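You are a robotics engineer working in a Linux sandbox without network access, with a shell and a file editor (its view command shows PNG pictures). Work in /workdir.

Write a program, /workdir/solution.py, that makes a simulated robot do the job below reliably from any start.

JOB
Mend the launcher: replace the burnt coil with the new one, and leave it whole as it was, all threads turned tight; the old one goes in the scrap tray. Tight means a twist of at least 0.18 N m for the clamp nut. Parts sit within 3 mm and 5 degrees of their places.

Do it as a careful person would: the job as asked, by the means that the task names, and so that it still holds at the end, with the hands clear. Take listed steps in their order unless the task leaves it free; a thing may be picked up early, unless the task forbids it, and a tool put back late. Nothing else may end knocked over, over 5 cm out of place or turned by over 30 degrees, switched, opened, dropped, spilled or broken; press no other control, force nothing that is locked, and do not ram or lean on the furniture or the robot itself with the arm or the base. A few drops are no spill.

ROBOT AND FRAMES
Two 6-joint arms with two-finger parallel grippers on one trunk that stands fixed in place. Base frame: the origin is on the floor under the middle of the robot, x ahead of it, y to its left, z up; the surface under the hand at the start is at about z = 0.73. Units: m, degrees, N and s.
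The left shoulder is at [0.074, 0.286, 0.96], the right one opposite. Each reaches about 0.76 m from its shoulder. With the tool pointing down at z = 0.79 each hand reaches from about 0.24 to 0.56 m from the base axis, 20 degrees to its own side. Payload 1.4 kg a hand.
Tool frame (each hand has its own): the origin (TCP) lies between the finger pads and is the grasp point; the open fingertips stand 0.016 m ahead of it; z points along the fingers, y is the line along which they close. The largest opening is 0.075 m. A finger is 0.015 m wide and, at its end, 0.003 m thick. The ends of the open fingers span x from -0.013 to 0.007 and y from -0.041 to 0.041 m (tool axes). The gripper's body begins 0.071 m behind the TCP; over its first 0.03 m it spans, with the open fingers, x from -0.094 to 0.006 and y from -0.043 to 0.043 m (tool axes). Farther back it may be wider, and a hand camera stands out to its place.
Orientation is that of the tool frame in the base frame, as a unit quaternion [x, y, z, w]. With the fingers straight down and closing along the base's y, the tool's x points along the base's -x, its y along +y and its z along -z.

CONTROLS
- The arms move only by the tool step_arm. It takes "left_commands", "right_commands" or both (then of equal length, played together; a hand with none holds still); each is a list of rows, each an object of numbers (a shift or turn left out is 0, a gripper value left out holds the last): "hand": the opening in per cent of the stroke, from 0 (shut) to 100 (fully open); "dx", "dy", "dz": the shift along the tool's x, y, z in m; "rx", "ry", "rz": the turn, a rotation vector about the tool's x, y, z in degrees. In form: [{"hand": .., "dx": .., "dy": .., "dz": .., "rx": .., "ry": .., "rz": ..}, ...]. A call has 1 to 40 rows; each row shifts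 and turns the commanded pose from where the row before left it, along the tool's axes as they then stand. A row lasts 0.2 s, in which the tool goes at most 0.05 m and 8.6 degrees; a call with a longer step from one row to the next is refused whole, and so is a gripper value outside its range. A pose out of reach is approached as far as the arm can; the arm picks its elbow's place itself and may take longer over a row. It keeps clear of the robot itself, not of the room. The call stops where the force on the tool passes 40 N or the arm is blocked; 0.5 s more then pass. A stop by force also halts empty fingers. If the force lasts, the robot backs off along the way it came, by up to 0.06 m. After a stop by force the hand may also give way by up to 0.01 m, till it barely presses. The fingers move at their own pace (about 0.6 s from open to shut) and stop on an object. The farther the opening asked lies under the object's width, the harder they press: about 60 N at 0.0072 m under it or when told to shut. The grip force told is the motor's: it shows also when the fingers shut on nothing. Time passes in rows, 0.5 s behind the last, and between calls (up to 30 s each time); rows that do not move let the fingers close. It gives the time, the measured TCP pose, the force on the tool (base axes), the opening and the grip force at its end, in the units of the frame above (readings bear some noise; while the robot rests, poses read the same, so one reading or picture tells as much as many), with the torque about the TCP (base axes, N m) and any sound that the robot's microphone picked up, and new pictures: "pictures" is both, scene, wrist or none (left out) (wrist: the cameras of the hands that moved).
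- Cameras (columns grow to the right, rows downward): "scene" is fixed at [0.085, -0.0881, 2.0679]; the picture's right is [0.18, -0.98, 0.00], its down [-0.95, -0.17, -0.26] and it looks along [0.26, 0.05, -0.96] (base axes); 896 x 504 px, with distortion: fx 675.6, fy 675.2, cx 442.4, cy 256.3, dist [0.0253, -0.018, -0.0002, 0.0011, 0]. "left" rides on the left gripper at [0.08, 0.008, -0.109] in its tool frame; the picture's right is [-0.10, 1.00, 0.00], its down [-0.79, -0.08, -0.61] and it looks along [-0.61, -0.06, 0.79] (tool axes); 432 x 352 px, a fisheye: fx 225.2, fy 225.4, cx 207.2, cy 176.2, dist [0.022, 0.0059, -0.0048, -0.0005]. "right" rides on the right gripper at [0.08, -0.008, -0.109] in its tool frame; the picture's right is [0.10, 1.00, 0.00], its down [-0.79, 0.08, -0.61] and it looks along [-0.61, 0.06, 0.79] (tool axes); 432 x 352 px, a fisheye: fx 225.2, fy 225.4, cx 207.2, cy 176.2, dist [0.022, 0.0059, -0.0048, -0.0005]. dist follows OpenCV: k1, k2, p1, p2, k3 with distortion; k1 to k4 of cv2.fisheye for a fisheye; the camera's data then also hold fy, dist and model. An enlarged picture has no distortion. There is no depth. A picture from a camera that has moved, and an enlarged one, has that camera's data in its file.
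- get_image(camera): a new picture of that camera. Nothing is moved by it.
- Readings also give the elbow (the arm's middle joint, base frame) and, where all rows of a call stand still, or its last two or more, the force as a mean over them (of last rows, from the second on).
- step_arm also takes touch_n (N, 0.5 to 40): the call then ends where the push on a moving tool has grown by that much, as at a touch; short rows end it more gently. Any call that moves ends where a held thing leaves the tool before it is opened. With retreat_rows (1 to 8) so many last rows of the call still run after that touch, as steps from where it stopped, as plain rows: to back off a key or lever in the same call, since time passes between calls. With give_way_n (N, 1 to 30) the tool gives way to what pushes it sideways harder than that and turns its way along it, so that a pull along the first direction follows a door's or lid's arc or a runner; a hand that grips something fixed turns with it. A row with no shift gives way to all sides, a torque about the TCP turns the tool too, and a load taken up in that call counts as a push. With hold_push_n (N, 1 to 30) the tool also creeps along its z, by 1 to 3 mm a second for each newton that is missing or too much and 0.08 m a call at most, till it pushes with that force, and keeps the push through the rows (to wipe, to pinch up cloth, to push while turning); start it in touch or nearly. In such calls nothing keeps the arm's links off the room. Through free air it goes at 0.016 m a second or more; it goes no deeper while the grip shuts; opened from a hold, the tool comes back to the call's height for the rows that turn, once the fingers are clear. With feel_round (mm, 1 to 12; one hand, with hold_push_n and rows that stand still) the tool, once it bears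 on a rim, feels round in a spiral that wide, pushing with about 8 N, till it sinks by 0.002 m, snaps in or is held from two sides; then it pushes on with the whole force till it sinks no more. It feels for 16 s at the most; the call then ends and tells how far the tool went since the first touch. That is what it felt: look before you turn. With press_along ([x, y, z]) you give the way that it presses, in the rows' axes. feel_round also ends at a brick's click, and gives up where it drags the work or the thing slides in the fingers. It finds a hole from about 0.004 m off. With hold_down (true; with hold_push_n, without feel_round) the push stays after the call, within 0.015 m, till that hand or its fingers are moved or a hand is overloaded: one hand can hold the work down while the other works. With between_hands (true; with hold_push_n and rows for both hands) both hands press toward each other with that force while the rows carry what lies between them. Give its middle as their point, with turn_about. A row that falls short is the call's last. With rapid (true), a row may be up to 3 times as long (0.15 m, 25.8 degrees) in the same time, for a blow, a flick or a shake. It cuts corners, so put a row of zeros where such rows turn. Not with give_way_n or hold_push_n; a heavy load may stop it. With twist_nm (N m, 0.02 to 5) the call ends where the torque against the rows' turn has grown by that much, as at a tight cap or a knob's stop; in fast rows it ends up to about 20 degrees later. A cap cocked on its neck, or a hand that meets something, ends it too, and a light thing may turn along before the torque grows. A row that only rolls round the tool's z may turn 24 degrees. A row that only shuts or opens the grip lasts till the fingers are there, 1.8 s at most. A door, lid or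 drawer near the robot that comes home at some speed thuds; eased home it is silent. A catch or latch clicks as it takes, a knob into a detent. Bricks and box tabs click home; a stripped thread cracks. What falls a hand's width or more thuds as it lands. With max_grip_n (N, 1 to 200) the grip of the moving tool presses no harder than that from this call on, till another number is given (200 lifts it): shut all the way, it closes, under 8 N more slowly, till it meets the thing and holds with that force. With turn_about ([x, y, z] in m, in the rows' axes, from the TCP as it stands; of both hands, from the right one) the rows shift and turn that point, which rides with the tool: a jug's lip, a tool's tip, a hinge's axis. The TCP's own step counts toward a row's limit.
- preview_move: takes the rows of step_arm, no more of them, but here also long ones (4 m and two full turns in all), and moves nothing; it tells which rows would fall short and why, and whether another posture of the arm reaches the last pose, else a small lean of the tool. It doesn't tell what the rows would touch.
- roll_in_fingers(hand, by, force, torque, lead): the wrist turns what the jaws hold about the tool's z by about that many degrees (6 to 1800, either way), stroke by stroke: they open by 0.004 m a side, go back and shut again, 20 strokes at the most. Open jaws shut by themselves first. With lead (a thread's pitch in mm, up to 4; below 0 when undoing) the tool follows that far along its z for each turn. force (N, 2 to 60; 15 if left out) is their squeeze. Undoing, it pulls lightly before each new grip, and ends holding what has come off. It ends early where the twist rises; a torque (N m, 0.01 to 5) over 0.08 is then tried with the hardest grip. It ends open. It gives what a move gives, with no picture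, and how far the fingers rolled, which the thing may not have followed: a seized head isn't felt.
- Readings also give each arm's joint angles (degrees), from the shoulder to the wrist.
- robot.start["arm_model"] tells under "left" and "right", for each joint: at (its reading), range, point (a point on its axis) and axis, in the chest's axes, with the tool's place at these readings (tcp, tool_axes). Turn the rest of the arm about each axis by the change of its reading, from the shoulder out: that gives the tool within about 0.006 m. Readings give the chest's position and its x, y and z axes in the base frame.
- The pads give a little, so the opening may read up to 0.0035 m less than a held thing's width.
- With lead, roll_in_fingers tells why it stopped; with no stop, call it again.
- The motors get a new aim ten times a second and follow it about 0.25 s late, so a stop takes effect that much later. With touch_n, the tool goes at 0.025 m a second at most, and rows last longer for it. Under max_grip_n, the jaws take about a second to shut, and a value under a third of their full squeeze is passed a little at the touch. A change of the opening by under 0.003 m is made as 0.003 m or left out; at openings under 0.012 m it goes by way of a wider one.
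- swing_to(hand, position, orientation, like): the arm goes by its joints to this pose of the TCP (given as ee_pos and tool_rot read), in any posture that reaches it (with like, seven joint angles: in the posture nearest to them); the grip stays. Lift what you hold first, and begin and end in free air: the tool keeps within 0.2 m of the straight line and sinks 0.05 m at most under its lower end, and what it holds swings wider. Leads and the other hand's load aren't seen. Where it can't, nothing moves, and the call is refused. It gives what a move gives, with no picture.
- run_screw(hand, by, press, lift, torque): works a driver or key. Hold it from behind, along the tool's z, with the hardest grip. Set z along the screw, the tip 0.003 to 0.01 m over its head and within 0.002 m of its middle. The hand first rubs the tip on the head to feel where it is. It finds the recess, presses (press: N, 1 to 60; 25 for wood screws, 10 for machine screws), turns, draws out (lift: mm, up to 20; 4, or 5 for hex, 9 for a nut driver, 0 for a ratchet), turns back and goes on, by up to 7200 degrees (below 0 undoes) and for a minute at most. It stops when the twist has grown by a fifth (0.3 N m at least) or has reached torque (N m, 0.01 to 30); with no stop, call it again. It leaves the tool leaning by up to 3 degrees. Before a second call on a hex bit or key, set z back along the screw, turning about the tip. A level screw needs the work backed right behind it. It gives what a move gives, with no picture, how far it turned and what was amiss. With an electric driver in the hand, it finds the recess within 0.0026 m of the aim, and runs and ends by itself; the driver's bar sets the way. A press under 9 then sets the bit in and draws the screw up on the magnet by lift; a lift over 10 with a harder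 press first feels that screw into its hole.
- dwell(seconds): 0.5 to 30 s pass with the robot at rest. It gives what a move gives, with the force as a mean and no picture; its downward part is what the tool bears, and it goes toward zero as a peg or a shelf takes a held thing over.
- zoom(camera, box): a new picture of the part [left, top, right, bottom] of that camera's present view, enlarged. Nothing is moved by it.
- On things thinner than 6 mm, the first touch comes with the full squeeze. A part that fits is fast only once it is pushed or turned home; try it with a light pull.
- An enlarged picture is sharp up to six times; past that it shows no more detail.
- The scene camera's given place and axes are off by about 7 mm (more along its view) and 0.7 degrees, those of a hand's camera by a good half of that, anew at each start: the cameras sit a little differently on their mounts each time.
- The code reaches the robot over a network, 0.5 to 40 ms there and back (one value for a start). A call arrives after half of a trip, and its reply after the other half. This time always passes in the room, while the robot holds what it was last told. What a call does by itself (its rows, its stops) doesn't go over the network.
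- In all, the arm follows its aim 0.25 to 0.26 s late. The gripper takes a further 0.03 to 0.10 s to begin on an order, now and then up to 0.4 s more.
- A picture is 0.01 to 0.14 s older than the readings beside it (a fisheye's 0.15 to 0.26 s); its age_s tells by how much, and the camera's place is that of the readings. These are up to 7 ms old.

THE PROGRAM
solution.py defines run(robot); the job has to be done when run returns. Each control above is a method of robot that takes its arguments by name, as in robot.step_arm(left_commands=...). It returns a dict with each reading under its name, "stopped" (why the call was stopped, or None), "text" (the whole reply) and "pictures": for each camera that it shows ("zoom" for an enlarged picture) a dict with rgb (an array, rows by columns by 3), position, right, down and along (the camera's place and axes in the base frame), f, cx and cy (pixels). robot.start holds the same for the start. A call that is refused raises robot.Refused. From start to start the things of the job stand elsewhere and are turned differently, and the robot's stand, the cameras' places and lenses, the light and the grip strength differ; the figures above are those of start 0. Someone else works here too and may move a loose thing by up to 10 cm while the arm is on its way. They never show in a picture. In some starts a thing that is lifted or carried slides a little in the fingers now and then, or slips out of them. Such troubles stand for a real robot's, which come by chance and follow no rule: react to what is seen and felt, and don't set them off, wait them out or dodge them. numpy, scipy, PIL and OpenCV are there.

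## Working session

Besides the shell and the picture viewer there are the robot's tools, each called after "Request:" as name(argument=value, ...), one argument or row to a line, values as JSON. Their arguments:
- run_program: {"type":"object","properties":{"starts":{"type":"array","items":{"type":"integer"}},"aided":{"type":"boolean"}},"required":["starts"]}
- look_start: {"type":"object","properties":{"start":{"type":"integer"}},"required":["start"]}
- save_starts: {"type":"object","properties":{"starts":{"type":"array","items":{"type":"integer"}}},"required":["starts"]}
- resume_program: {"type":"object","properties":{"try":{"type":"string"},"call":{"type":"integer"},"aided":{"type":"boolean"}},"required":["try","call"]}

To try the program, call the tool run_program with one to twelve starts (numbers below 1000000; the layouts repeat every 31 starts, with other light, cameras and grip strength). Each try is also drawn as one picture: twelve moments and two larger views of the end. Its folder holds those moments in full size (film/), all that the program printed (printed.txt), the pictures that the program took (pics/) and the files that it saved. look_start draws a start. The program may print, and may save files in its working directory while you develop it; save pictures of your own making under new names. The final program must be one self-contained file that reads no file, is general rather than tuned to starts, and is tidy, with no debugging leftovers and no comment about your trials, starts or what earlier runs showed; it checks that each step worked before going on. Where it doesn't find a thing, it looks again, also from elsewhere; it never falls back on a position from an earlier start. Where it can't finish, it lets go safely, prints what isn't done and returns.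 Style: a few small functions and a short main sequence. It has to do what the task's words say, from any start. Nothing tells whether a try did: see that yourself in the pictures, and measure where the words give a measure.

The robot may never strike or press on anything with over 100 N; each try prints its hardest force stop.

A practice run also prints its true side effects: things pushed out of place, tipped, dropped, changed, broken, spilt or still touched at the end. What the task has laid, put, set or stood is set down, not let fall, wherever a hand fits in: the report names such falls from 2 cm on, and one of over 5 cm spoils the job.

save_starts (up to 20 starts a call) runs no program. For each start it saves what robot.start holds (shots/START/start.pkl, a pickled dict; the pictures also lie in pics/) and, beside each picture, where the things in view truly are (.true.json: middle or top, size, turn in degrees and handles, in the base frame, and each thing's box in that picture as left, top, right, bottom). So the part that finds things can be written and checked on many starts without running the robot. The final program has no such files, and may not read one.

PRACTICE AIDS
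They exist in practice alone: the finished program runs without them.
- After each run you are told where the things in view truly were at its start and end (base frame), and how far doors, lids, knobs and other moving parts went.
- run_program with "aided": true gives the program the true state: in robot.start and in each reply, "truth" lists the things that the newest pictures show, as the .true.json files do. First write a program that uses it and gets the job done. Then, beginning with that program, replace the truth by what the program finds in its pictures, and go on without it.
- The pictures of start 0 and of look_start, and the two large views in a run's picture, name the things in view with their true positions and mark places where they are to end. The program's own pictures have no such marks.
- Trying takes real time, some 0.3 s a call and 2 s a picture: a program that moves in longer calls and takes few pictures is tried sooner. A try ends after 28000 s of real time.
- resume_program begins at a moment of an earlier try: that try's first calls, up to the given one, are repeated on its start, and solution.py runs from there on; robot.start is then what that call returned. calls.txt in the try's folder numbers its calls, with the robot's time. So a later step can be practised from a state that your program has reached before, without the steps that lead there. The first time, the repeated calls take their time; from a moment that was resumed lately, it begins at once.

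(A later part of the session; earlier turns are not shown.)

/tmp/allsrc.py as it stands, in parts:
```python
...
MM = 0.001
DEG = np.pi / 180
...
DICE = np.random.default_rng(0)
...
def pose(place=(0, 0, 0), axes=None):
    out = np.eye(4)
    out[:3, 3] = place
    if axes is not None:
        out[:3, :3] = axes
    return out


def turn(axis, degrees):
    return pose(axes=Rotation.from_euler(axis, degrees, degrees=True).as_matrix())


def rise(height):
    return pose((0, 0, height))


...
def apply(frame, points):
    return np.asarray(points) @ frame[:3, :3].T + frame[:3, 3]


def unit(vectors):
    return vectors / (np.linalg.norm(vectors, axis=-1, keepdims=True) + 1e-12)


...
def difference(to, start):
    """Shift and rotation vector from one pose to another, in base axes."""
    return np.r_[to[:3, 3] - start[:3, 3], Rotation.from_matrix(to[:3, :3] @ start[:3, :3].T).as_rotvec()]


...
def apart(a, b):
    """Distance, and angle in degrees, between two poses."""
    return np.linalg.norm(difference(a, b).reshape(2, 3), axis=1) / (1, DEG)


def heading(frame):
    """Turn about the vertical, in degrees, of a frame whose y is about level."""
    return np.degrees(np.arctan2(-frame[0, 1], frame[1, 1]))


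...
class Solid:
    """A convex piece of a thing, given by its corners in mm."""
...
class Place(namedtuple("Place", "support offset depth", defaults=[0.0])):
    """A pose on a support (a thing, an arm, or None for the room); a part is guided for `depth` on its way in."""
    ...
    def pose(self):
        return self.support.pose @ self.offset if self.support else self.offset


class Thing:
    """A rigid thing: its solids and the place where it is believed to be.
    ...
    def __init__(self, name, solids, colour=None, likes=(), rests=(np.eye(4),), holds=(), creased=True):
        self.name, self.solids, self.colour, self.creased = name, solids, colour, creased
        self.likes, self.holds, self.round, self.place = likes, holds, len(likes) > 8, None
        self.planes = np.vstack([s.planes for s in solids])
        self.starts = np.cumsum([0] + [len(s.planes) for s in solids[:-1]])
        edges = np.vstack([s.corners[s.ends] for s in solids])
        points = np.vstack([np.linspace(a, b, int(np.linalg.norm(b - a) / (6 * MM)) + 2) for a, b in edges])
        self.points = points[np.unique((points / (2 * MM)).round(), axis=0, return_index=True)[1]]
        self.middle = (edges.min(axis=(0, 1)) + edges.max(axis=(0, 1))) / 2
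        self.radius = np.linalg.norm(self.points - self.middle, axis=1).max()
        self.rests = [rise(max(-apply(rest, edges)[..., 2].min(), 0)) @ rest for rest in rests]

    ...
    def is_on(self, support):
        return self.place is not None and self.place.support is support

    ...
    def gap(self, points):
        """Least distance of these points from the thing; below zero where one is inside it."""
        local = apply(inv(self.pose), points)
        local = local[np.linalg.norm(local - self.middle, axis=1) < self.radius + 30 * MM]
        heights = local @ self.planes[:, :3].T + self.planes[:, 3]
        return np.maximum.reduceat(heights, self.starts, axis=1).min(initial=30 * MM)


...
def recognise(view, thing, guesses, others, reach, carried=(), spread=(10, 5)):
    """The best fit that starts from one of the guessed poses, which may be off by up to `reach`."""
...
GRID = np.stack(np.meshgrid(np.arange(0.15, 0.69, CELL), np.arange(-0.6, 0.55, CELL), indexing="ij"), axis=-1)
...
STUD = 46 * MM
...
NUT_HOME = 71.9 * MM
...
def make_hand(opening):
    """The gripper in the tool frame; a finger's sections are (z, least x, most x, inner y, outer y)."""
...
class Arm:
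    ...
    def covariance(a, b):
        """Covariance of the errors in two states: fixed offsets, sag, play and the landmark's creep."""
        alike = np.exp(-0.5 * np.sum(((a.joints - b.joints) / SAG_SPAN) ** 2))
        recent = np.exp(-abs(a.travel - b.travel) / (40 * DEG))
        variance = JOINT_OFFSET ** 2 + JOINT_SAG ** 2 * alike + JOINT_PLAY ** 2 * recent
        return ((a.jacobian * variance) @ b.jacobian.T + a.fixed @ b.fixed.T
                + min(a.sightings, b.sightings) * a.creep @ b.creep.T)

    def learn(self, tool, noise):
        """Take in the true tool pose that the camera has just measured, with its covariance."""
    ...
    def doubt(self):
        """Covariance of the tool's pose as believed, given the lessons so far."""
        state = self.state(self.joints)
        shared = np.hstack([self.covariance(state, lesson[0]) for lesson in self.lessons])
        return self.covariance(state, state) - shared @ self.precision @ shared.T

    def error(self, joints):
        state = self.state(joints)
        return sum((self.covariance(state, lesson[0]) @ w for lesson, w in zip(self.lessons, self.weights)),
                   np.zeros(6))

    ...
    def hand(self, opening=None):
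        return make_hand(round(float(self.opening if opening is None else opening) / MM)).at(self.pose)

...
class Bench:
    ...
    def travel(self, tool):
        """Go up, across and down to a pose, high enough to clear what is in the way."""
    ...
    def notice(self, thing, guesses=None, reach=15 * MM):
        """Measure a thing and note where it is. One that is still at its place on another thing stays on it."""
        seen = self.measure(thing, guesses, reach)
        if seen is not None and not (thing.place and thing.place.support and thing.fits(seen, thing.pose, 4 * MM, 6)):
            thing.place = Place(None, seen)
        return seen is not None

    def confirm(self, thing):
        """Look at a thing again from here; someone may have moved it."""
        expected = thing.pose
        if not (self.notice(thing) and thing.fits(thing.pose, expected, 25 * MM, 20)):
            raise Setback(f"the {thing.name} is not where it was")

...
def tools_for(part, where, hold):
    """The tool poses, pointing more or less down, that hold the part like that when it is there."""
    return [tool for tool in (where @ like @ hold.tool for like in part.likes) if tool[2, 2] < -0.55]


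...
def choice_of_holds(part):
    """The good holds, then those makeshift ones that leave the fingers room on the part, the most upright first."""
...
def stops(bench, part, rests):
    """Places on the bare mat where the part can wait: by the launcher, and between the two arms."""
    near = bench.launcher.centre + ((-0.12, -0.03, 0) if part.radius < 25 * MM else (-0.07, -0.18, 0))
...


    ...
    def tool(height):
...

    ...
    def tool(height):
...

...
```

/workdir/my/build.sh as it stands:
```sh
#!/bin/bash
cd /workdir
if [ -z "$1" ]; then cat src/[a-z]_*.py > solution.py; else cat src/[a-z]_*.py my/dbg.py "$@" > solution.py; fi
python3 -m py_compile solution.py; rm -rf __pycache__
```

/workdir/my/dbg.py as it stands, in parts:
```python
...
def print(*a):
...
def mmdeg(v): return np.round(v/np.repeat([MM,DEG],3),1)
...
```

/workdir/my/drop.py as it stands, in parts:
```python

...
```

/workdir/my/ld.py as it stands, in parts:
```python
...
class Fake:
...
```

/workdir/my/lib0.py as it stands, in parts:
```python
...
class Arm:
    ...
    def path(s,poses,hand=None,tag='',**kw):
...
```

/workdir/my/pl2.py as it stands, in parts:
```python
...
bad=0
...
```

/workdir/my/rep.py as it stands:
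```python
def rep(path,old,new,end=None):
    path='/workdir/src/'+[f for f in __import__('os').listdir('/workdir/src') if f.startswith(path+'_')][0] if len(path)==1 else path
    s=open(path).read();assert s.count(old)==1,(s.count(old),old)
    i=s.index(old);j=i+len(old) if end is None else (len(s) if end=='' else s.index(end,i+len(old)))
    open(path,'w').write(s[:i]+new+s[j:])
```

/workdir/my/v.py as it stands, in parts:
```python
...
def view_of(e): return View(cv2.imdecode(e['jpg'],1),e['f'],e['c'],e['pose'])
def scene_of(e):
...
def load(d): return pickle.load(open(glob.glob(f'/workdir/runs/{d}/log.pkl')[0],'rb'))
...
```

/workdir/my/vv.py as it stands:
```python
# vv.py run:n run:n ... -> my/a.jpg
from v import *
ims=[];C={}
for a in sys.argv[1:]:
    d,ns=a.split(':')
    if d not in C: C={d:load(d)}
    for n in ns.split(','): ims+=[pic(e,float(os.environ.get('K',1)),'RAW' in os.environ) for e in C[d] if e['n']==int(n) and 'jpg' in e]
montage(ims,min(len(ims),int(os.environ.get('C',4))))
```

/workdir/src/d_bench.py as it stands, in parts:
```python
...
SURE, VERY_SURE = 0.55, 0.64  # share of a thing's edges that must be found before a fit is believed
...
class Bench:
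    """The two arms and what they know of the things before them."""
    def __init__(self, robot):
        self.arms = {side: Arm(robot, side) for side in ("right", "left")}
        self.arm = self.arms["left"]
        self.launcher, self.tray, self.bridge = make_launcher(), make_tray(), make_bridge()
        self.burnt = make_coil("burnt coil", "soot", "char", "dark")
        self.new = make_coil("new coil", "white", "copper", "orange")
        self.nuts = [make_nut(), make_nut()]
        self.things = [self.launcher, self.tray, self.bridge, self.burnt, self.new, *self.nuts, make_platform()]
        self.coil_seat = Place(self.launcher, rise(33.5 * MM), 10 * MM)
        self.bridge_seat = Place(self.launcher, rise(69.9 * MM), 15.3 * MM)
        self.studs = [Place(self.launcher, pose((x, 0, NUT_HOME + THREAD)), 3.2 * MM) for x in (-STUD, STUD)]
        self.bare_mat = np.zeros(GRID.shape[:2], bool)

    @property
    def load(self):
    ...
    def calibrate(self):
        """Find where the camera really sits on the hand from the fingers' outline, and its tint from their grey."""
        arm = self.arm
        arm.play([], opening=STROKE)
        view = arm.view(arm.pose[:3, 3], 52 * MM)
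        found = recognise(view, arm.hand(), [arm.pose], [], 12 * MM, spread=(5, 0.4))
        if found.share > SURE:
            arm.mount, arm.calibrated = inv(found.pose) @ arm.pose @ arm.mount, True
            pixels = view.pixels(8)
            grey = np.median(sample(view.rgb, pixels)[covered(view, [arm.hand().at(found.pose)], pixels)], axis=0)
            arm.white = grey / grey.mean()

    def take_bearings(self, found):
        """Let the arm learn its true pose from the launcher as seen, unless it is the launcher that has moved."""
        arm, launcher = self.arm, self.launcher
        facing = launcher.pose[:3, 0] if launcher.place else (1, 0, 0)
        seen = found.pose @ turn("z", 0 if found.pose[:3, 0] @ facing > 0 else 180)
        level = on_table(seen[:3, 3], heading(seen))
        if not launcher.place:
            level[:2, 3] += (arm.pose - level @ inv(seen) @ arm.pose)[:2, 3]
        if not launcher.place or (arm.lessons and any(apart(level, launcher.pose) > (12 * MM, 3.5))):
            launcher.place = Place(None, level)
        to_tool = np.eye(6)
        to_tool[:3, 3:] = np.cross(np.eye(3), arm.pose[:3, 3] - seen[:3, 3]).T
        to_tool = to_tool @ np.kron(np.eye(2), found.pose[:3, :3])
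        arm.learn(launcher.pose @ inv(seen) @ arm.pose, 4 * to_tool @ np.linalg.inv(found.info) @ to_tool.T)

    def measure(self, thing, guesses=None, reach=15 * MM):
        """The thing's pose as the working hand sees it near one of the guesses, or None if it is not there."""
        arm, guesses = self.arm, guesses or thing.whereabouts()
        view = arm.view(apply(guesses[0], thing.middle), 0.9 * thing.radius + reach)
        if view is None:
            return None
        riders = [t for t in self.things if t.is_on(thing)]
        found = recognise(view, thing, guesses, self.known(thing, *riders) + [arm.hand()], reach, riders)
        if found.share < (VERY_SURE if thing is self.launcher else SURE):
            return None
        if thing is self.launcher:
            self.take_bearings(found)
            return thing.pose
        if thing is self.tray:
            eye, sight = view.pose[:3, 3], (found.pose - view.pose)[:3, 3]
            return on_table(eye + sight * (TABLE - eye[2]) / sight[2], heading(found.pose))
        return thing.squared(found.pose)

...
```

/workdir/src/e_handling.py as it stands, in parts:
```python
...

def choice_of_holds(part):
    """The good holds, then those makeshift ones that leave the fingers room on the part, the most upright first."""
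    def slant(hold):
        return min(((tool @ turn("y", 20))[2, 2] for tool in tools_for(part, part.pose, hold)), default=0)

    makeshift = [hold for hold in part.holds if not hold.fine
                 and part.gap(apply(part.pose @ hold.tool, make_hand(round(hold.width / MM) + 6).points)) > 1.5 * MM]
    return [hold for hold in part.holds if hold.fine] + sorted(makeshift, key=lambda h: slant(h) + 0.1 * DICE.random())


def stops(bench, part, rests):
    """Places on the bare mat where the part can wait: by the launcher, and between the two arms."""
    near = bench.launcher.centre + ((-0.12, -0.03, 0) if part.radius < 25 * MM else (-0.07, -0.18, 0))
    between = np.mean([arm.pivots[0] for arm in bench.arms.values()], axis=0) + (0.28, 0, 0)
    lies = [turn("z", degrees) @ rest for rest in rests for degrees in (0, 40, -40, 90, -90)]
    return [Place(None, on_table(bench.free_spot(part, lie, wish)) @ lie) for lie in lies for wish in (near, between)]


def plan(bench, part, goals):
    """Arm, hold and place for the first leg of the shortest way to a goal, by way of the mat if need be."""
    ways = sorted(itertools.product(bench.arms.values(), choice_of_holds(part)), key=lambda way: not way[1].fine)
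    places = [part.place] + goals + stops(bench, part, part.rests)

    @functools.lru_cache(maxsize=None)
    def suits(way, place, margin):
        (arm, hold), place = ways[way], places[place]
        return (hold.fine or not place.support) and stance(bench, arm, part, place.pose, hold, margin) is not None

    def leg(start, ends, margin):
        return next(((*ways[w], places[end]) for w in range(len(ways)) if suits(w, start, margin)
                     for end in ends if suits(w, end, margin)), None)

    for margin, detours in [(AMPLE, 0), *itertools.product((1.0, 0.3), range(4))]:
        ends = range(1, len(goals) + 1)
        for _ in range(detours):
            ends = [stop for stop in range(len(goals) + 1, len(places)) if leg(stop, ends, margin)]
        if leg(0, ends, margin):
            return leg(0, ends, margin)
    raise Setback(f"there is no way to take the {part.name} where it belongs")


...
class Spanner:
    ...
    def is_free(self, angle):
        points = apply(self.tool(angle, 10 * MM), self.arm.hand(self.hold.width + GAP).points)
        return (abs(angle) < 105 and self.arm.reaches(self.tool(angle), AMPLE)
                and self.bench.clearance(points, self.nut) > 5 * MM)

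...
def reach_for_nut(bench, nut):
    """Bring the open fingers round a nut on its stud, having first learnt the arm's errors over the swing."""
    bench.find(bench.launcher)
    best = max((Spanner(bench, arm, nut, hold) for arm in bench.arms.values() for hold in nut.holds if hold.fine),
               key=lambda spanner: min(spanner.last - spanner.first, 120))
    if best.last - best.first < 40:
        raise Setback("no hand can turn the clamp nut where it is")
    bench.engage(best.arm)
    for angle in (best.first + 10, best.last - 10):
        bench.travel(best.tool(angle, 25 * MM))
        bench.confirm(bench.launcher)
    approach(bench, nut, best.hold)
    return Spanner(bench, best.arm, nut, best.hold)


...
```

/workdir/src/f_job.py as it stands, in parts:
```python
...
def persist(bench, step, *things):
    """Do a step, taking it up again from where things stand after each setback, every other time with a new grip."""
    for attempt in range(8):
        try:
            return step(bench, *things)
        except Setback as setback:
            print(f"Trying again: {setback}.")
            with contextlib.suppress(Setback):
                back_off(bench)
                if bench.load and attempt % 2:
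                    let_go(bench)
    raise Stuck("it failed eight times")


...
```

View /workdir/my/a.jpg

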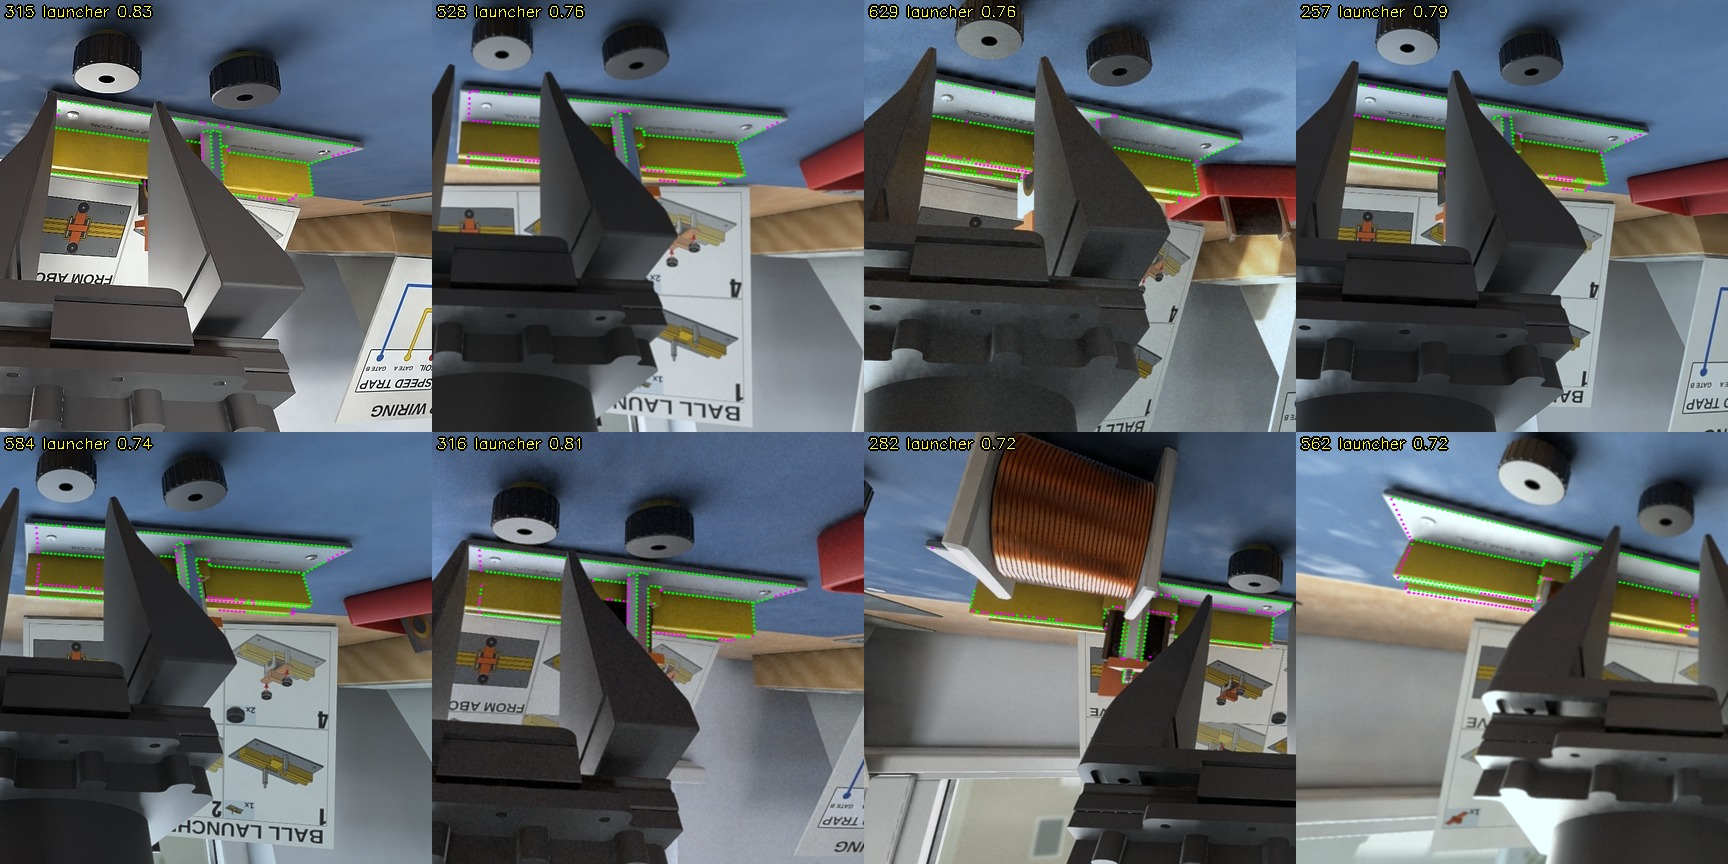

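```bash
cd /workdir/my; grep -n "def doubt\|(3, 0.3)" ../src/*.py; cat > t3.py <<'E'
from v import *
R=[]
for d in sorted(glob.glob('/workdir/runs/027*'))+sorted(glob.glob('/workdir/runs/026*')):
    for e in load(os.path.basename(d)):
        if e['kind']=='see' and e['name']=='launcher' and e['found'][1]>.64:
            R.append((unit((e['pose']-e['found'][0])[:3,3])[2],apart(e['found'][0],e['guesses'][0])[0]/MM))
R=np.array(R)
for a in np.arange(.25,.8,.05):
    m=(R[:,0]>=a)&(R[:,0]<a+.05)
    if m.any(): print(round(a,2),m.sum(),np.percentile(R[m,1],[50,90]))
E
PYTHONPATH=.:$PYTHONPATH python3 t3.py
```

```text
../src/a_vision.py:418:    where = fit(view, thing.at(guesses[0]), others, carried, (3, 0.3), FINE[:2]).pose
../src/c_arm.py:128:    def doubt(self):
0.25 4 [12.36 20.33]
0.3 1 [1.61 1.61]
0.35 44 [2.44 8.05]
0.4 28 [1.98 5.32]
0.45 20 [1.5  3.36]
0.5 3 [1.55 1.79]
0.55 6 [ 1.87 12.3 ]
0.6 32 [0.48 2.27]
0.65 116 [0.9  1.72]
0.7 334 [0.83 1.86]
0.75 351 [0.93 3.06]
```

```bash
cd /workdir/my; PYTHONPATH=. python3 - <<'E'
from rep import rep
rep('a','''        edges = np.vstack([s.corners[s.ends] for s in solids])
''','''        self.bounds = np.array([(s.corners.min(axis=0), s.corners.max(axis=0)) for s in solids])
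        edges = np.vstack([s.corners[s.ends] for s in solids])
''')
rep('a','''        heights = local @ self.planes[:, :3].T + self.planes[:, 3]
        return np.maximum.reduceat(heights, self.starts, axis=1).min(initial=30 * MM)
''','''        heights = np.maximum.reduceat(local @ self.planes[:, :3].T + self.planes[:, 3], self.starts, axis=1)
        beyond = np.maximum(self.bounds[:, 0] - local[:, None], local[:, None] - self.bounds[:, 1]).max(axis=2)
        return np.maximum(heights, beyond).min(initial=30 * MM)
''')
rep('c','''    def doubt(self):''','''    def doubt(self, place):
        """How far off, in distance and degrees, the arm may see a thing at this place, given its lessons so far."""
        state, shift = self.state(self.joints), lever(place - self.pose[:3, 3])
        shared = np.hstack([self.covariance(state, lesson[0]) for lesson in self.lessons])
        left = shift @ (self.covariance(state, state) - shared @ self.precision @ shared.T) @ shift.T
        return np.sqrt(np.abs(np.diag(left)).reshape(2, 3).sum(axis=1)) / (1, DEG)

''','    def error(self')
rep('a','''def heading(frame):''','''def lever(offset):
    """The matrix that carries a small shift and rotation over to a point that far away."""
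    out = np.eye(6)
    out[:3, 3:] = np.cross(np.eye(3), offset).T
    return out


def heading(frame):''')
rep('d','''        if not launcher.place or (arm.lessons and any(''','''        if not launcher.place or (arm.lessons and any(
                apart(level, launcher.pose) > 3 * arm.doubt(launcher.centre) + (8 * MM, 2.5))):
            launcher.place = Place(None, level)
        to_tool = lever((arm.pose - seen)[:3, 3]) @ np.kron(np.eye(2), found.pose[:3, :3])
''','        arm.learn(launcher.pose')
rep('d','''        view = arm.view(apply(guesses[0], thing.middle), 0.9 * thing.radius + reach)
''','''        too_flat = thing is self.launcher and unit((arm.pose @ arm.mount - guesses[0])[:3, 3])[2] < 0.5
        view = None if too_flat else arm.view(apply(guesses[0], thing.middle), 0.9 * thing.radius + reach)
''')
rep('d','''        if found.share > SURE:
            arm.mount''','''        if found.share > VERY_SURE:
            arm.mount''')
E
sed -n '/def take_bearings/,/def notice/p' ../src/d_bench.py
cat > t4.py <<'E'
from ld import *
b=Bench(Fake(0));a=b.arms['right']
for name,part,P in (('coil',b.new,rise(33.5*MM)),('bridge',b.bridge,rise(69.9*MM)),('nut',b.nuts[0],pose((-STUD,0,NUT_HOME)))):
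    print(name,[round(unit((P@h.tool@a.mount)[:3,3])[2],2) for h in part.holds[:6]])
E
PYTHONPATH=.:$PYTHONPATH python3 t4.py
```

```text
    def take_bearings(self, found):
        """Let the arm learn its true pose from the launcher as seen, unless it is the launcher that has moved."""
        arm, launcher = self.arm, self.launcher
        facing = launcher.pose[:3, 0] if launcher.place else (1, 0, 0)
        seen = found.pose @ turn("z", 0 if found.pose[:3, 0] @ facing > 0 else 180)
        level = on_table(seen[:3, 3], heading(seen))
        if not launcher.place:
            level[:2, 3] += (arm.pose - level @ inv(seen) @ arm.pose)[:2, 3]
        if not launcher.place or (arm.lessons and any(
                apart(level, launcher.pose) > 3 * arm.doubt(launcher.centre) + (8 * MM, 2.5))):
            launcher.place = Place(None, level)
        to_tool = lever((arm.pose - seen)[:3, 3]) @ np.kron(np.eye(2), found.pose[:3, :3])
        arm.learn(launcher.pose @ inv(seen) @ arm.pose, 4 * to_tool @ np.linalg.inv(found.info) @ to_tool.T)

    def measure(self, thing, guesses=None, reach=15 * MM):
        """The thing's pose as the working hand sees it near one of the guesses, or None if it is not there."""
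        arm, guesses = self.arm, guesses or thing.whereabouts()
        too_flat = thing is self.launcher and unit((arm.pose @ arm.mount - guesses[0])[:3, 3])[2] < 0.5
        view = None if too_flat else arm.view(apply(guesses[0], thing.middle), 0.9 * thing.radius + reach)
        if view is None:
            return None
        riders = [t for t in self.things if t.is_on(thing)]
        found = recognise(view, thing, guesses, self.known(thing, *riders) + [arm.hand()], reach, riders)
        if found.share < (VERY_SURE if thing is self.launcher else SURE):
            return None
        if thing is self.launcher:
            self.take_bearings(found)
            return thing.pose
        if thing is self.tray:
            eye, sight = view.pose[:3, 3], (found.pose - view.pose)[:3, 3]
            return on_table(eye + sight * (TABLE - eye[2]) / sight[2], heading(found.pose))
        return thing.squared(found.pose)

    def notice(self, thing, guesses=None, reach=15 * MM):
coil [np.float64(0.7), np.float64(0.79), np.float64(0.62), np.float64(0.87), np.float64(0.53), np.float64(0.93)]
bridge [np.float64(0.77), np.float64(0.84), np.float64(0.7), np.float64(0.9), np.float64(0.63), np.float64(0.94)]
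nut [np.float64(0.66), np.float64(0.74), np.float64(0.6), np.float64(0.81), np.float64(0.53), np.float64(0.87)]
```

```bash
cd /workdir/my; PYTHONPATH=. python3 - <<'E'
from rep import rep
rep('d','[:3, 3])[2] < 0.5\n','[:3, 3])[2] < 0.48\n')
rep('e','''        if bench.launcher.gap(apply(part.pose, part.points)) < 15 * MM:
            bench.confirm(bench.launcher)
        if part.is_on(bench.launcher):
            bench.notice(part)
        else:
            bench.confirm(part)
''','''        if part.is_on(bench.launcher):
            bench.confirm(bench.launcher)
            bench.notice(part)
        else:
            if bench.launcher.gap(apply(part.pose, part.points)) < 15 * MM:
                bench.notice(bench.launcher)
            bench.confirm(part)
''')
E
cat > t5.py <<'E'
from v import *
rng=np.random.default_rng(0);R=[]
for r in ('027_start93','027_start117','027_start120'):
    E=[e for e in load(r) if e['kind']=='see' and e['name']=='launcher' and e['found'][1]>.7 and unit((e['pose']-e['found'][0])[:3,3])[2]>.5]
    for e in E[::3]:
        t,o,c=scene_of(e);s=rng.uniform(.022,.08)*rng.choice([-1,1]);G=e['found'][0]@pose((0,s,0))
        f=recognise(view_of(e),t,[G],o,e['reach'],c);
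        if apart(f.pose,e['found'][0])[0]>4*MM: R.append((round(f.share,2),round(e['found'][1],2),round(s*1e3),round(apart(f.pose,G)[0]*1e3)))
R=np.array(sorted(R));print(len(R),np.percentile(R[:,0],[10,50,90]));print(R[-8:])
E
PYTHONPATH=.:$PYTHONPATH python3 t5.py
```

```text
69 [0.35 0.47 0.57]
[[  0.57   0.94  37.    12.  ]
 [  0.58   0.82  41.    29.  ]
 [  0.6    0.85  39.    10.  ]
 [  0.6    0.94  31.    13.  ]
 [  0.62   0.9  -39.    12.  ]
 [  0.63   0.85  23.     2.  ]
 [  0.65   0.87  36.     9.  ]
 [  0.68   0.9   45.    14.  ]]
```

```bash
cd /workdir/my; PYTHONPATH=. python3 - <<'E'
from rep import rep
rep('d','''        self.bare_mat = np.zeros(GRID.shape[:2], bool)
''','''        self.bare_mat = np.zeros(GRID.shape[:2], bool)
        self.setbacks = 0  # in the present step; as they mount up, it is gone about in other ways
''')
rep('e','''def choice_of_holds(part):''','''def good_holds(bench, part):
    holds = [hold for hold in part.holds if hold.fine]
    return holds[bench.setbacks // 2:] + holds[:bench.setbacks // 2]


def makeshift_holds(part):
    """Those that leave the fingers room on the part as it lies, the most upright first."""
    def slant(hold):
        return min(((tool @ turn("y", 20))[2, 2] for tool in tools_for(part, part.pose, hold)), default=0)

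    holds = [hold for hold in part.holds if not hold.fine and slant(hold) < 0
             and part.gap(apply(part.pose @ hold.tool, make_hand(round(hold.width / MM) + 6).points)) > 1.5 * MM]
    return sorted(holds, key=lambda hold: slant(hold) + 0.1 * DICE.random())


''','def stops(')
rep('e','''    ways = sorted(itertools.product(bench.arms.values(), choice_of_holds(part)), key=lambda way: not way[1].fine)
''','''    ways = [way for holds in (good_holds(bench, part), makeshift_holds(part))
            for way in itertools.product(bench.arms.values(), holds)]
''')
rep('e',' and slant(hold) < 0\n','\n')
rep('e','''    bench.confirm(bench.launcher)
    nut.place = Place(None, nut.pose)''','''    bench.notice(bench.launcher)
    nut.place = Place(None, nut.pose)''')
rep('e','''        return (abs(angle) < 105 and self.arm''','''        return (abs(angle) < max(105 - 15 * self.bench.setbacks, 60) and self.arm''')
rep('e','''for hold in nut.holds if hold.fine),''','''for hold in good_holds(bench, nut)),''')
rep('e','''        bench.travel(best.tool(angle, 25 * MM))
        bench.confirm(bench.launcher)''','''        bench.travel(best.tool(angle, 25 * MM))
        bench.notice(bench.launcher)''')
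rep('f','''    for attempt in range(8):''','''    for bench.setbacks in range(8):''')
rep('f','''bench.load and attempt % 2''','''bench.load and bench.setbacks % 2''')
rep('f','''    for bench.setbacks in range(8):
''','''    for attempt in range(8):
        bench.setbacks = attempt
''')
rep('f','''bench.load and bench.setbacks % 2''','''bench.load and attempt % 2''')
E
sed -i 's/if (not same and max(a,b)>.45 and name!=.launcher.) or .3<b<.62:/if (not same and max(a,b)>.55 and (name!="launcher" or b<.8)) or .45<b<.66:/' reg.py
(PYTHONPATH=.:$PYTHONPATH timeout 575 python3 reg.py '027_start1[02][01]' '027_start117' '027_start108' | sed 's/  */ /g' | cut -c1-130 | tail -60)
```

```text
027_start101 375 burnt coil 0.61->0.77 [ 1.9 -0.1 1.2 -0.3 -4.9 -0.2] from guess [ 0.2 0.2 0.2 -0. -0. 0. ]
027_start101 457 scrap tray 0.52->0.53 [ 0.6 -1. 2. -0.5 -2.9 -1. ] from guess [-1.6 3.3 0.2 -0.4 0.1 -1. ]
027_start101 461 scrap tray 0.57->0.61 [ 1.3 -1.5 0.8 -5.2 -0.2 -0.7] from guess [-2.3 3.5 -0.8 -4.9 2.5 -1. ]
027_start120 392 burnt coil 0.61->0.74 [ 0.8 0.2 1.9 0.9 -4.8 0.2] from guess [ 0.4 0.2 0.4 0.1 -0.8 -0.2]
027_start120 413 scrap tray 0.82->0.84 [ 3.4 1.6 -2.8 0.7 -1.5 -0.1] from guess [-0.3 4.7 -1.4 0.6 0.1 -0.4]
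027_start120 455 hand 0.55->0.55 [0. 0. 0. 0. 0. 0.] from guess [ 3. 6.7 -0.2 -0.1 -0.3 -0.2]
027_start120 541 clamp bridge 0.73->0.73 [-0.8 -0.6 3.5 -0.5 1.6 0.3] from guess [ 0. -0.9 2.2 0.2 0.2 0.1]
027_start121 520 clamp bridge 0.76->0.76 [ 0.2 -0.3 -2.5 5.9 2.8 179.9] from guess [ 4.1 -0.1 4.1 -3. -1. -179.8]
027_start121 600 clamp nut 0.48->0.47 [ 0.1 0. -0.1 -0. 0.1 -0. ] from guess [ -11.5 -11. 4.5 0. -177.1 2. ]
027_start117 688 launcher 0.52->0.73 [ -3.9 4.8 -15.3 -2.4 8.5 1.3] from guess [-0.8 0.4 -0.3 0.3 0.2 -0. ]
027_start117 893 launcher 0.44->0.72 [ 2.5 2.3 0.4 -0. 8. 0.1] from guess [-0.2 0.5 0.1 0.3 -0.3 0. ]
027_start117 897 launcher 0.50->0.74 [1. 0. 0.9 0.3 4.7 0.2] from guess [-1.1 1.4 0.8 0.3 -0.3 0.1]
027_start117 930 launcher 0.42->0.72 [2.3 0.5 0.6 1.4 7.7 0.6] from guess [-0.1 0.7 0.2 0.3 -0.3 0. ]
027_start117 934 launcher 0.51->0.73 [1. 0. 0.7 0.2 4.5 0.2] from guess [ 0.2 0.8 0.9 0.4 -0.5 -0.1]
027_start117 967 launcher 0.44->0.71 [ 2.5 0.1 0.4 -0.1 8.1 0.1] from guess [-0.2 -0. 0. 0.3 -0.2 -0. ]
027_start117 971 launcher 0.51->0.68 [1. 0.1 1. 0.4 4.9 0.2] from guess [-0.1 0.3 0.9 0.3 -0.4 -0. ]
027_start117 1005 launcher 0.43->0.71 [ 2.5 0.1 0.4 -0. 8.1 0.1] from guess [-0.8 1.1 0. 0.2 -0.3 0.1]
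027_start117 1009 launcher 0.52->0.72 [ 0.8 -2.1 1.7 0.8 4.8 0.4] from guess [-0.3 1.3 0.7 0.4 -0.4 0. ]
027_start117 1041 launcher 0.45->0.72 [ 2.8 -2.6 0.1 -0.3 8.1 -0.1] from guess [-0.1 0. 0.3 0.2 -0.3 -0.1]
027_start117 1045 launcher 0.53->0.75 [0.9 0. 0.9 0.3 4.5 0.2] from guess [-0.3 0.9 0.4 0.2 -0.4 0.1]
027_start117 1078 launcher 0.45->0.72 [2.2 0.6 1. 1.7 7.7 0.8] from guess [-0.6 1. 0.3 0.3 -0.4 0.1]
027_start117 1082 launcher 0.45->0.68 [2.1 0.2 0.7 0.8 9.2 0.3] from guess [-0.3 1.1 0.6 0.3 -0.4 0.1]
027_start117 1117 launcher 0.43->0.70 [ 2.5 0. 0.2 -0.1 8. 0.1] from guess [ 0.3 -0.2 0.2 0.2 -0.4 -0.1]
027_start117 1121 launcher 0.49->0.68 [1. 0.1 0.6 0.2 4.5 0.2] from guess [-0.4 1. 0.8 0.3 -0.3 0. ]
027_start117 1154 launcher 0.45->0.70 [ 2.6 -2.7 0.3 -0.1 8.1 0. ] from guess [-0.5 0.5 0. 0.3 -0.2 -0. ]
027_start108 16 scrap tray 0.84->0.94 [-0.5 -1.4 3.9 0.3 -0. 0. ] from guess [-1.7 -1.5 -0.2 0.5 0. 73.7]
027_start108 383 burnt coil 0.50->0.71 [ 3.3 0.1 2.8 -0.6 -9.4 1.2] from guess [ 0.1 0.2 0.3 0. -0.3 -0.1]
('hand', False) 10 old [0.55 0.74 0.81] new [0.55 0.74 0.81] failed max 0.34
('launcher', False) 225 old [0.42 0.71 0.83] new [0.68 0.72 0.83] failed max 0.0
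('scrap tray', False) 12 old [0.52 0.59 0.83] new [0.53 0.62 0.84] failed max 0.0
('new coil', False) 39 old [0.7 0.78 0.86] new [0.7 0.77 0.86] failed max 0.3
('clamp nut', False) 240 old [0.7 0.85 0.92] new [0.72 0.85 0.92] failed max 0.47
('clamp nut', True) 54 old [0.78 0.82 0.93] new [0.79 0.82 0.93] failed max 0.0
('clamp bridge', False) 34 old [0.73 0.77 0.88] new [0.73 0.77 0.89] failed max 0.19
('clamp bridge', True) 20 old [0.83 0.84 0.86] new [0.83 0.83 0.87] failed max 0.0
('burnt coil', False) 24 old [0.5 0.61 0.8 ] new [0.71 0.75 0.8 ] failed max 0.43
('burnt coil', True) 7 old [0.74 0.74 0.8 ] new [0.74 0.74 0.8 ] failed max 0.0
('new coil', True) 16 old [0.73 0.75 0.78] new [0.74 0.75 0.79] failed max 0.0
```

```bash
cd /workdir/my; cat > t6.py <<'E'
from v import *
for d in sorted(glob.glob('/workdir/runs/02[067]*')):
    for e in load(os.path.basename(d)):
        if e['kind']=='see' and e['name']=='hand':
            t,o,c=scene_of(e);v=view_of(e);G=[pose(v.pose[:3,2]*k*MM)@e['guesses'][0] for k in (0,-3,3,-6,6,-9,9)]
            f=recognise(v,t,G,o,e['reach'],c,**e['k'])
            if min(f.share,e['found'][1])<.76 or apart(f.pose,e['found'][0])[0]>.5*MM: print(d[-12:],e['n'],f"{e['found'][1]:.2f}->{f.share:.2f}",mmdeg(difference(f.pose,e['found'][0])),mmdeg(difference(f.pose,G[0])))
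E
PYTHONPATH=.:$PYTHONPATH python3 t6.py
```

```text
/020_start31 7 0.74->0.74 [ 0.   0.   0.  -0.  -0.1 -0. ] [ 4.9 -3.3 -1.2 -0.1 -0.7 -0.1]
/020_start31 422 0.67->0.67 [ 0. -0. -0. -0. -0. -0.] [ 5.6  2.7 -4.5 -0.1 -0.2  0. ]
/020_start32 7 0.56->0.57 [-0.   0.   0.  -0.  -0.  -0.1] [ 0.9  0.3  1.  -0.4 -0.2  0. ]
/020_start58 419 0.74->0.75 [ 0.  0. -0. -0.  0. -0.] [ 1.  -1.3 -1.  -0.7  0.  -0.1]
/026_start64 7 0.64->0.64 [-0.  0. -0. -0. -0. -0.] [ 5.1  4.3 -0.2 -0.   0.3  0.1]
/026_start65 7 0.76->0.76 [-0.  0.  0. -0. -0. -0.] [ 3.9 -3.3  3.2 -0.1 -0.1 -0.1]
027_start120 450 0.34->0.80 [  8.    2.5 -10.1   0.3   0.2  -0. ] [ 9.7  3.8 -8.6 -0.5 -0.2 -0. ]
027_start120 455 0.55->0.91 [ 6.6 -2.8 -8.2 -0.4  0.1  0.2] [ 9.7  3.9 -8.5 -0.4 -0.2  0. ]
```

```bash
cd /workdir/my; PYTHONPATH=.:$PYTHONPATH python3 vv.py 020_start32:7 026_start64:7 020_start31:422
```

```text
(no output)
```

View /workdir/my/a.jpg

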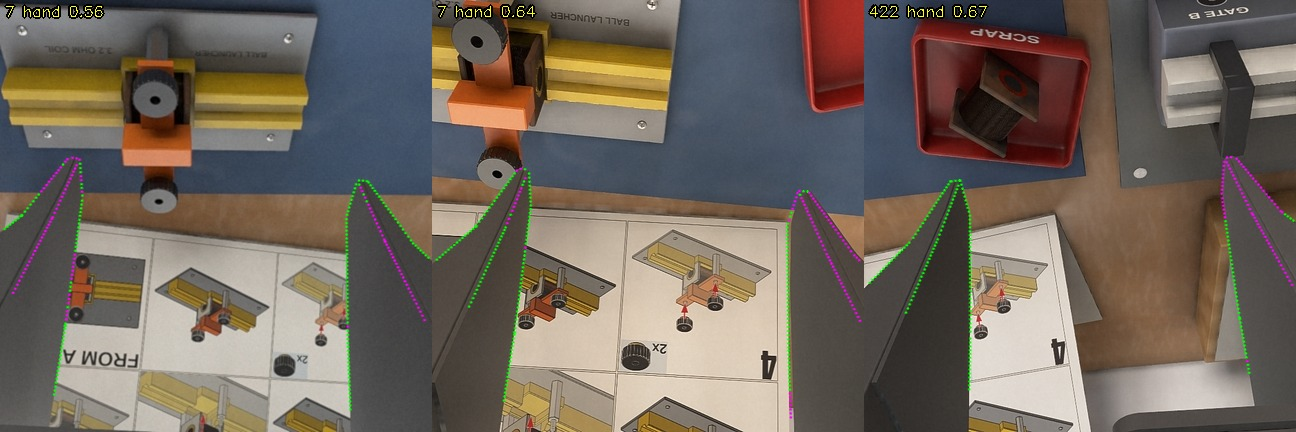

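```bash
cd /workdir/my; cat > t6.py <<'E'
from v import *
R=[]
for d in sorted(glob.glob('/workdir/runs/02[067]*')):
    for e in load(os.path.basename(d)):
        if e['kind']=='see' and e['name']=='hand':
            t,o,c=scene_of(e);t.creased=False;v=view_of(e);G=[pose(v.pose[:3,2]*k*MM)@e['guesses'][0] for k in (0,-4,4,-8,8,-12,12)]
            f=recognise(v,t,G,o,e['reach'],c,**e['k']);R.append((f.share,*apart(f.pose,e['found'][0])/(MM,1)))
            if f.share<.8 or apart(f.pose,e['found'][0])[0]>.3*MM: print(d[-12:],e['n'],f"{e['found'][1]:.2f}->{f.share:.2f}",mmdeg(difference(f.pose,e['found'][0])),mmdeg(difference(f.pose,G[0])))
print(np.percentile(R,[10,50,90],axis=0))
E
PYTHONPATH=.:$PYTHONPATH python3 t6.py
```

```text
/020_start31 422 0.67->0.74 [ 0.   0.1 -0.  -0.1 -0.  -0.1] [ 5.6  2.8 -4.5 -0.2 -0.2 -0.1]
/020_start32 7 0.56->0.79 [-0.  0.  0. -0. -0. -0.] [ 0.9  0.3  1.  -0.4 -0.1  0.1]
/020_start36 398 0.77->0.69 [-0.   0.   0.1  0.   0.1 -0. ] [-5.  -3.6  4.8 -0.2 -0.1  0. ]
/026_start64 7 0.64->0.75 [-0.1  0.  -0.  -0.1  0.1 -0.1] [ 5.   4.3 -0.2 -0.1  0.4  0. ]
027_start108 438 0.81->0.74 [ 0.   0.1 -0.  -0.1  0.1 -0.2] [ 0.4 -0.1  4.  -0.1 -0.3 -0.2]
027_start120 450 0.34->0.73 [  8.    2.5 -10.2   0.2   0.2  -0.1] [ 9.7  3.8 -8.6 -0.5 -0.1 -0.1]
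027_start120 455 0.55->0.88 [ 6.6 -2.8 -8.3 -0.3  0.2  0.3] [ 9.7  3.9 -8.5 -0.4 -0.1  0.1]
[[0.79 0.01 0.02]
 [0.9  0.04 0.1 ]
 [0.94 0.08 0.22]]
```

```bash
cd /workdir/my; PYTHONPATH=. python3 - <<'E'
from rep import rep
rep('b','''    return Thing("hand", fingers + [Solid(corners, "black", traced=False) for corners in (body, camera)])''','''    bulk = [Solid(corners, "black", traced=False) for corners in (body, camera)]
    return Thing("hand", fingers + bulk, creased=False)''')
rep('d','''        found = recognise(view, arm.hand(), [arm.pose], [], 12 * MM, spread=(5, 0.4))
''','''        guesses = [pose(view.pose[:3, 2] * depth * MM) @ arm.pose for depth in (0, -4, 4, -8, 8, -12, 12)]
        found = recognise(view, arm.hand(), guesses, [], 12 * MM, spread=(5, 0.4))
''')
E
cd ..; my/build.sh my/drop.py; cd my;  PYTHONPATH=.:$PYTHONPATH timeout 400 python3 pl2.py 1 14 | cut -c1-170
```

```text
14 clamp bridge 2 (0.30,-0.28) h147 t180 : r15>(0.34,0.04) h-180 t180 l67>(0.34,0.02) h-0 t90 r58>(0.39,-0.30) h-0 t0 r0>G 22s
29 clamp bridge 1 (0.47,-0.30) h14 t90 : r66>(0.39,-0.31) h-0 t90 r62>(0.35,0.04) h-0 t0 r0>G 8s
25 new coil 0 (0.30,0.20) h-132 t0 : l0>(0.34,0.00) h-0 t0 r0>G 8s
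24 clamp bridge 1 (0.40,-0.15) h90 t90 : r65>(0.39,-0.20) h-0 t90 r58>(0.39,-0.20) h-0 t0 r0>G 9s
1 new coil 0 (0.46,0.19) h81 t0 : l2>G 0s
15 new coil 1 (0.27,0.31) h169 t90 : l62>(0.35,0.11) h-0 t0 r0>G 6s
13 clamp bridge 0 (0.36,-0.38) h41 t0 : r0>G 0s
3 clamp nut 2 (0.35,-0.16) h122 t180 : r67>(0.34,0.00) h90 t90 l40>(0.34,0.00) h-0 t0 r0>G 53s
18 clamp bridge 2 (0.42,-0.44) h-65 t180 : r67>(0.39,-0.41) h40 t90 r66>(0.39,-0.40) h-0 t90 r62>(0.31,-0.13) h-0 t0 r3>G 17s
15 new coil 1 (0.32,0.22) h109 t90 : l58>(0.35,0.11) h-0 t0 r0>G 6s
0
```

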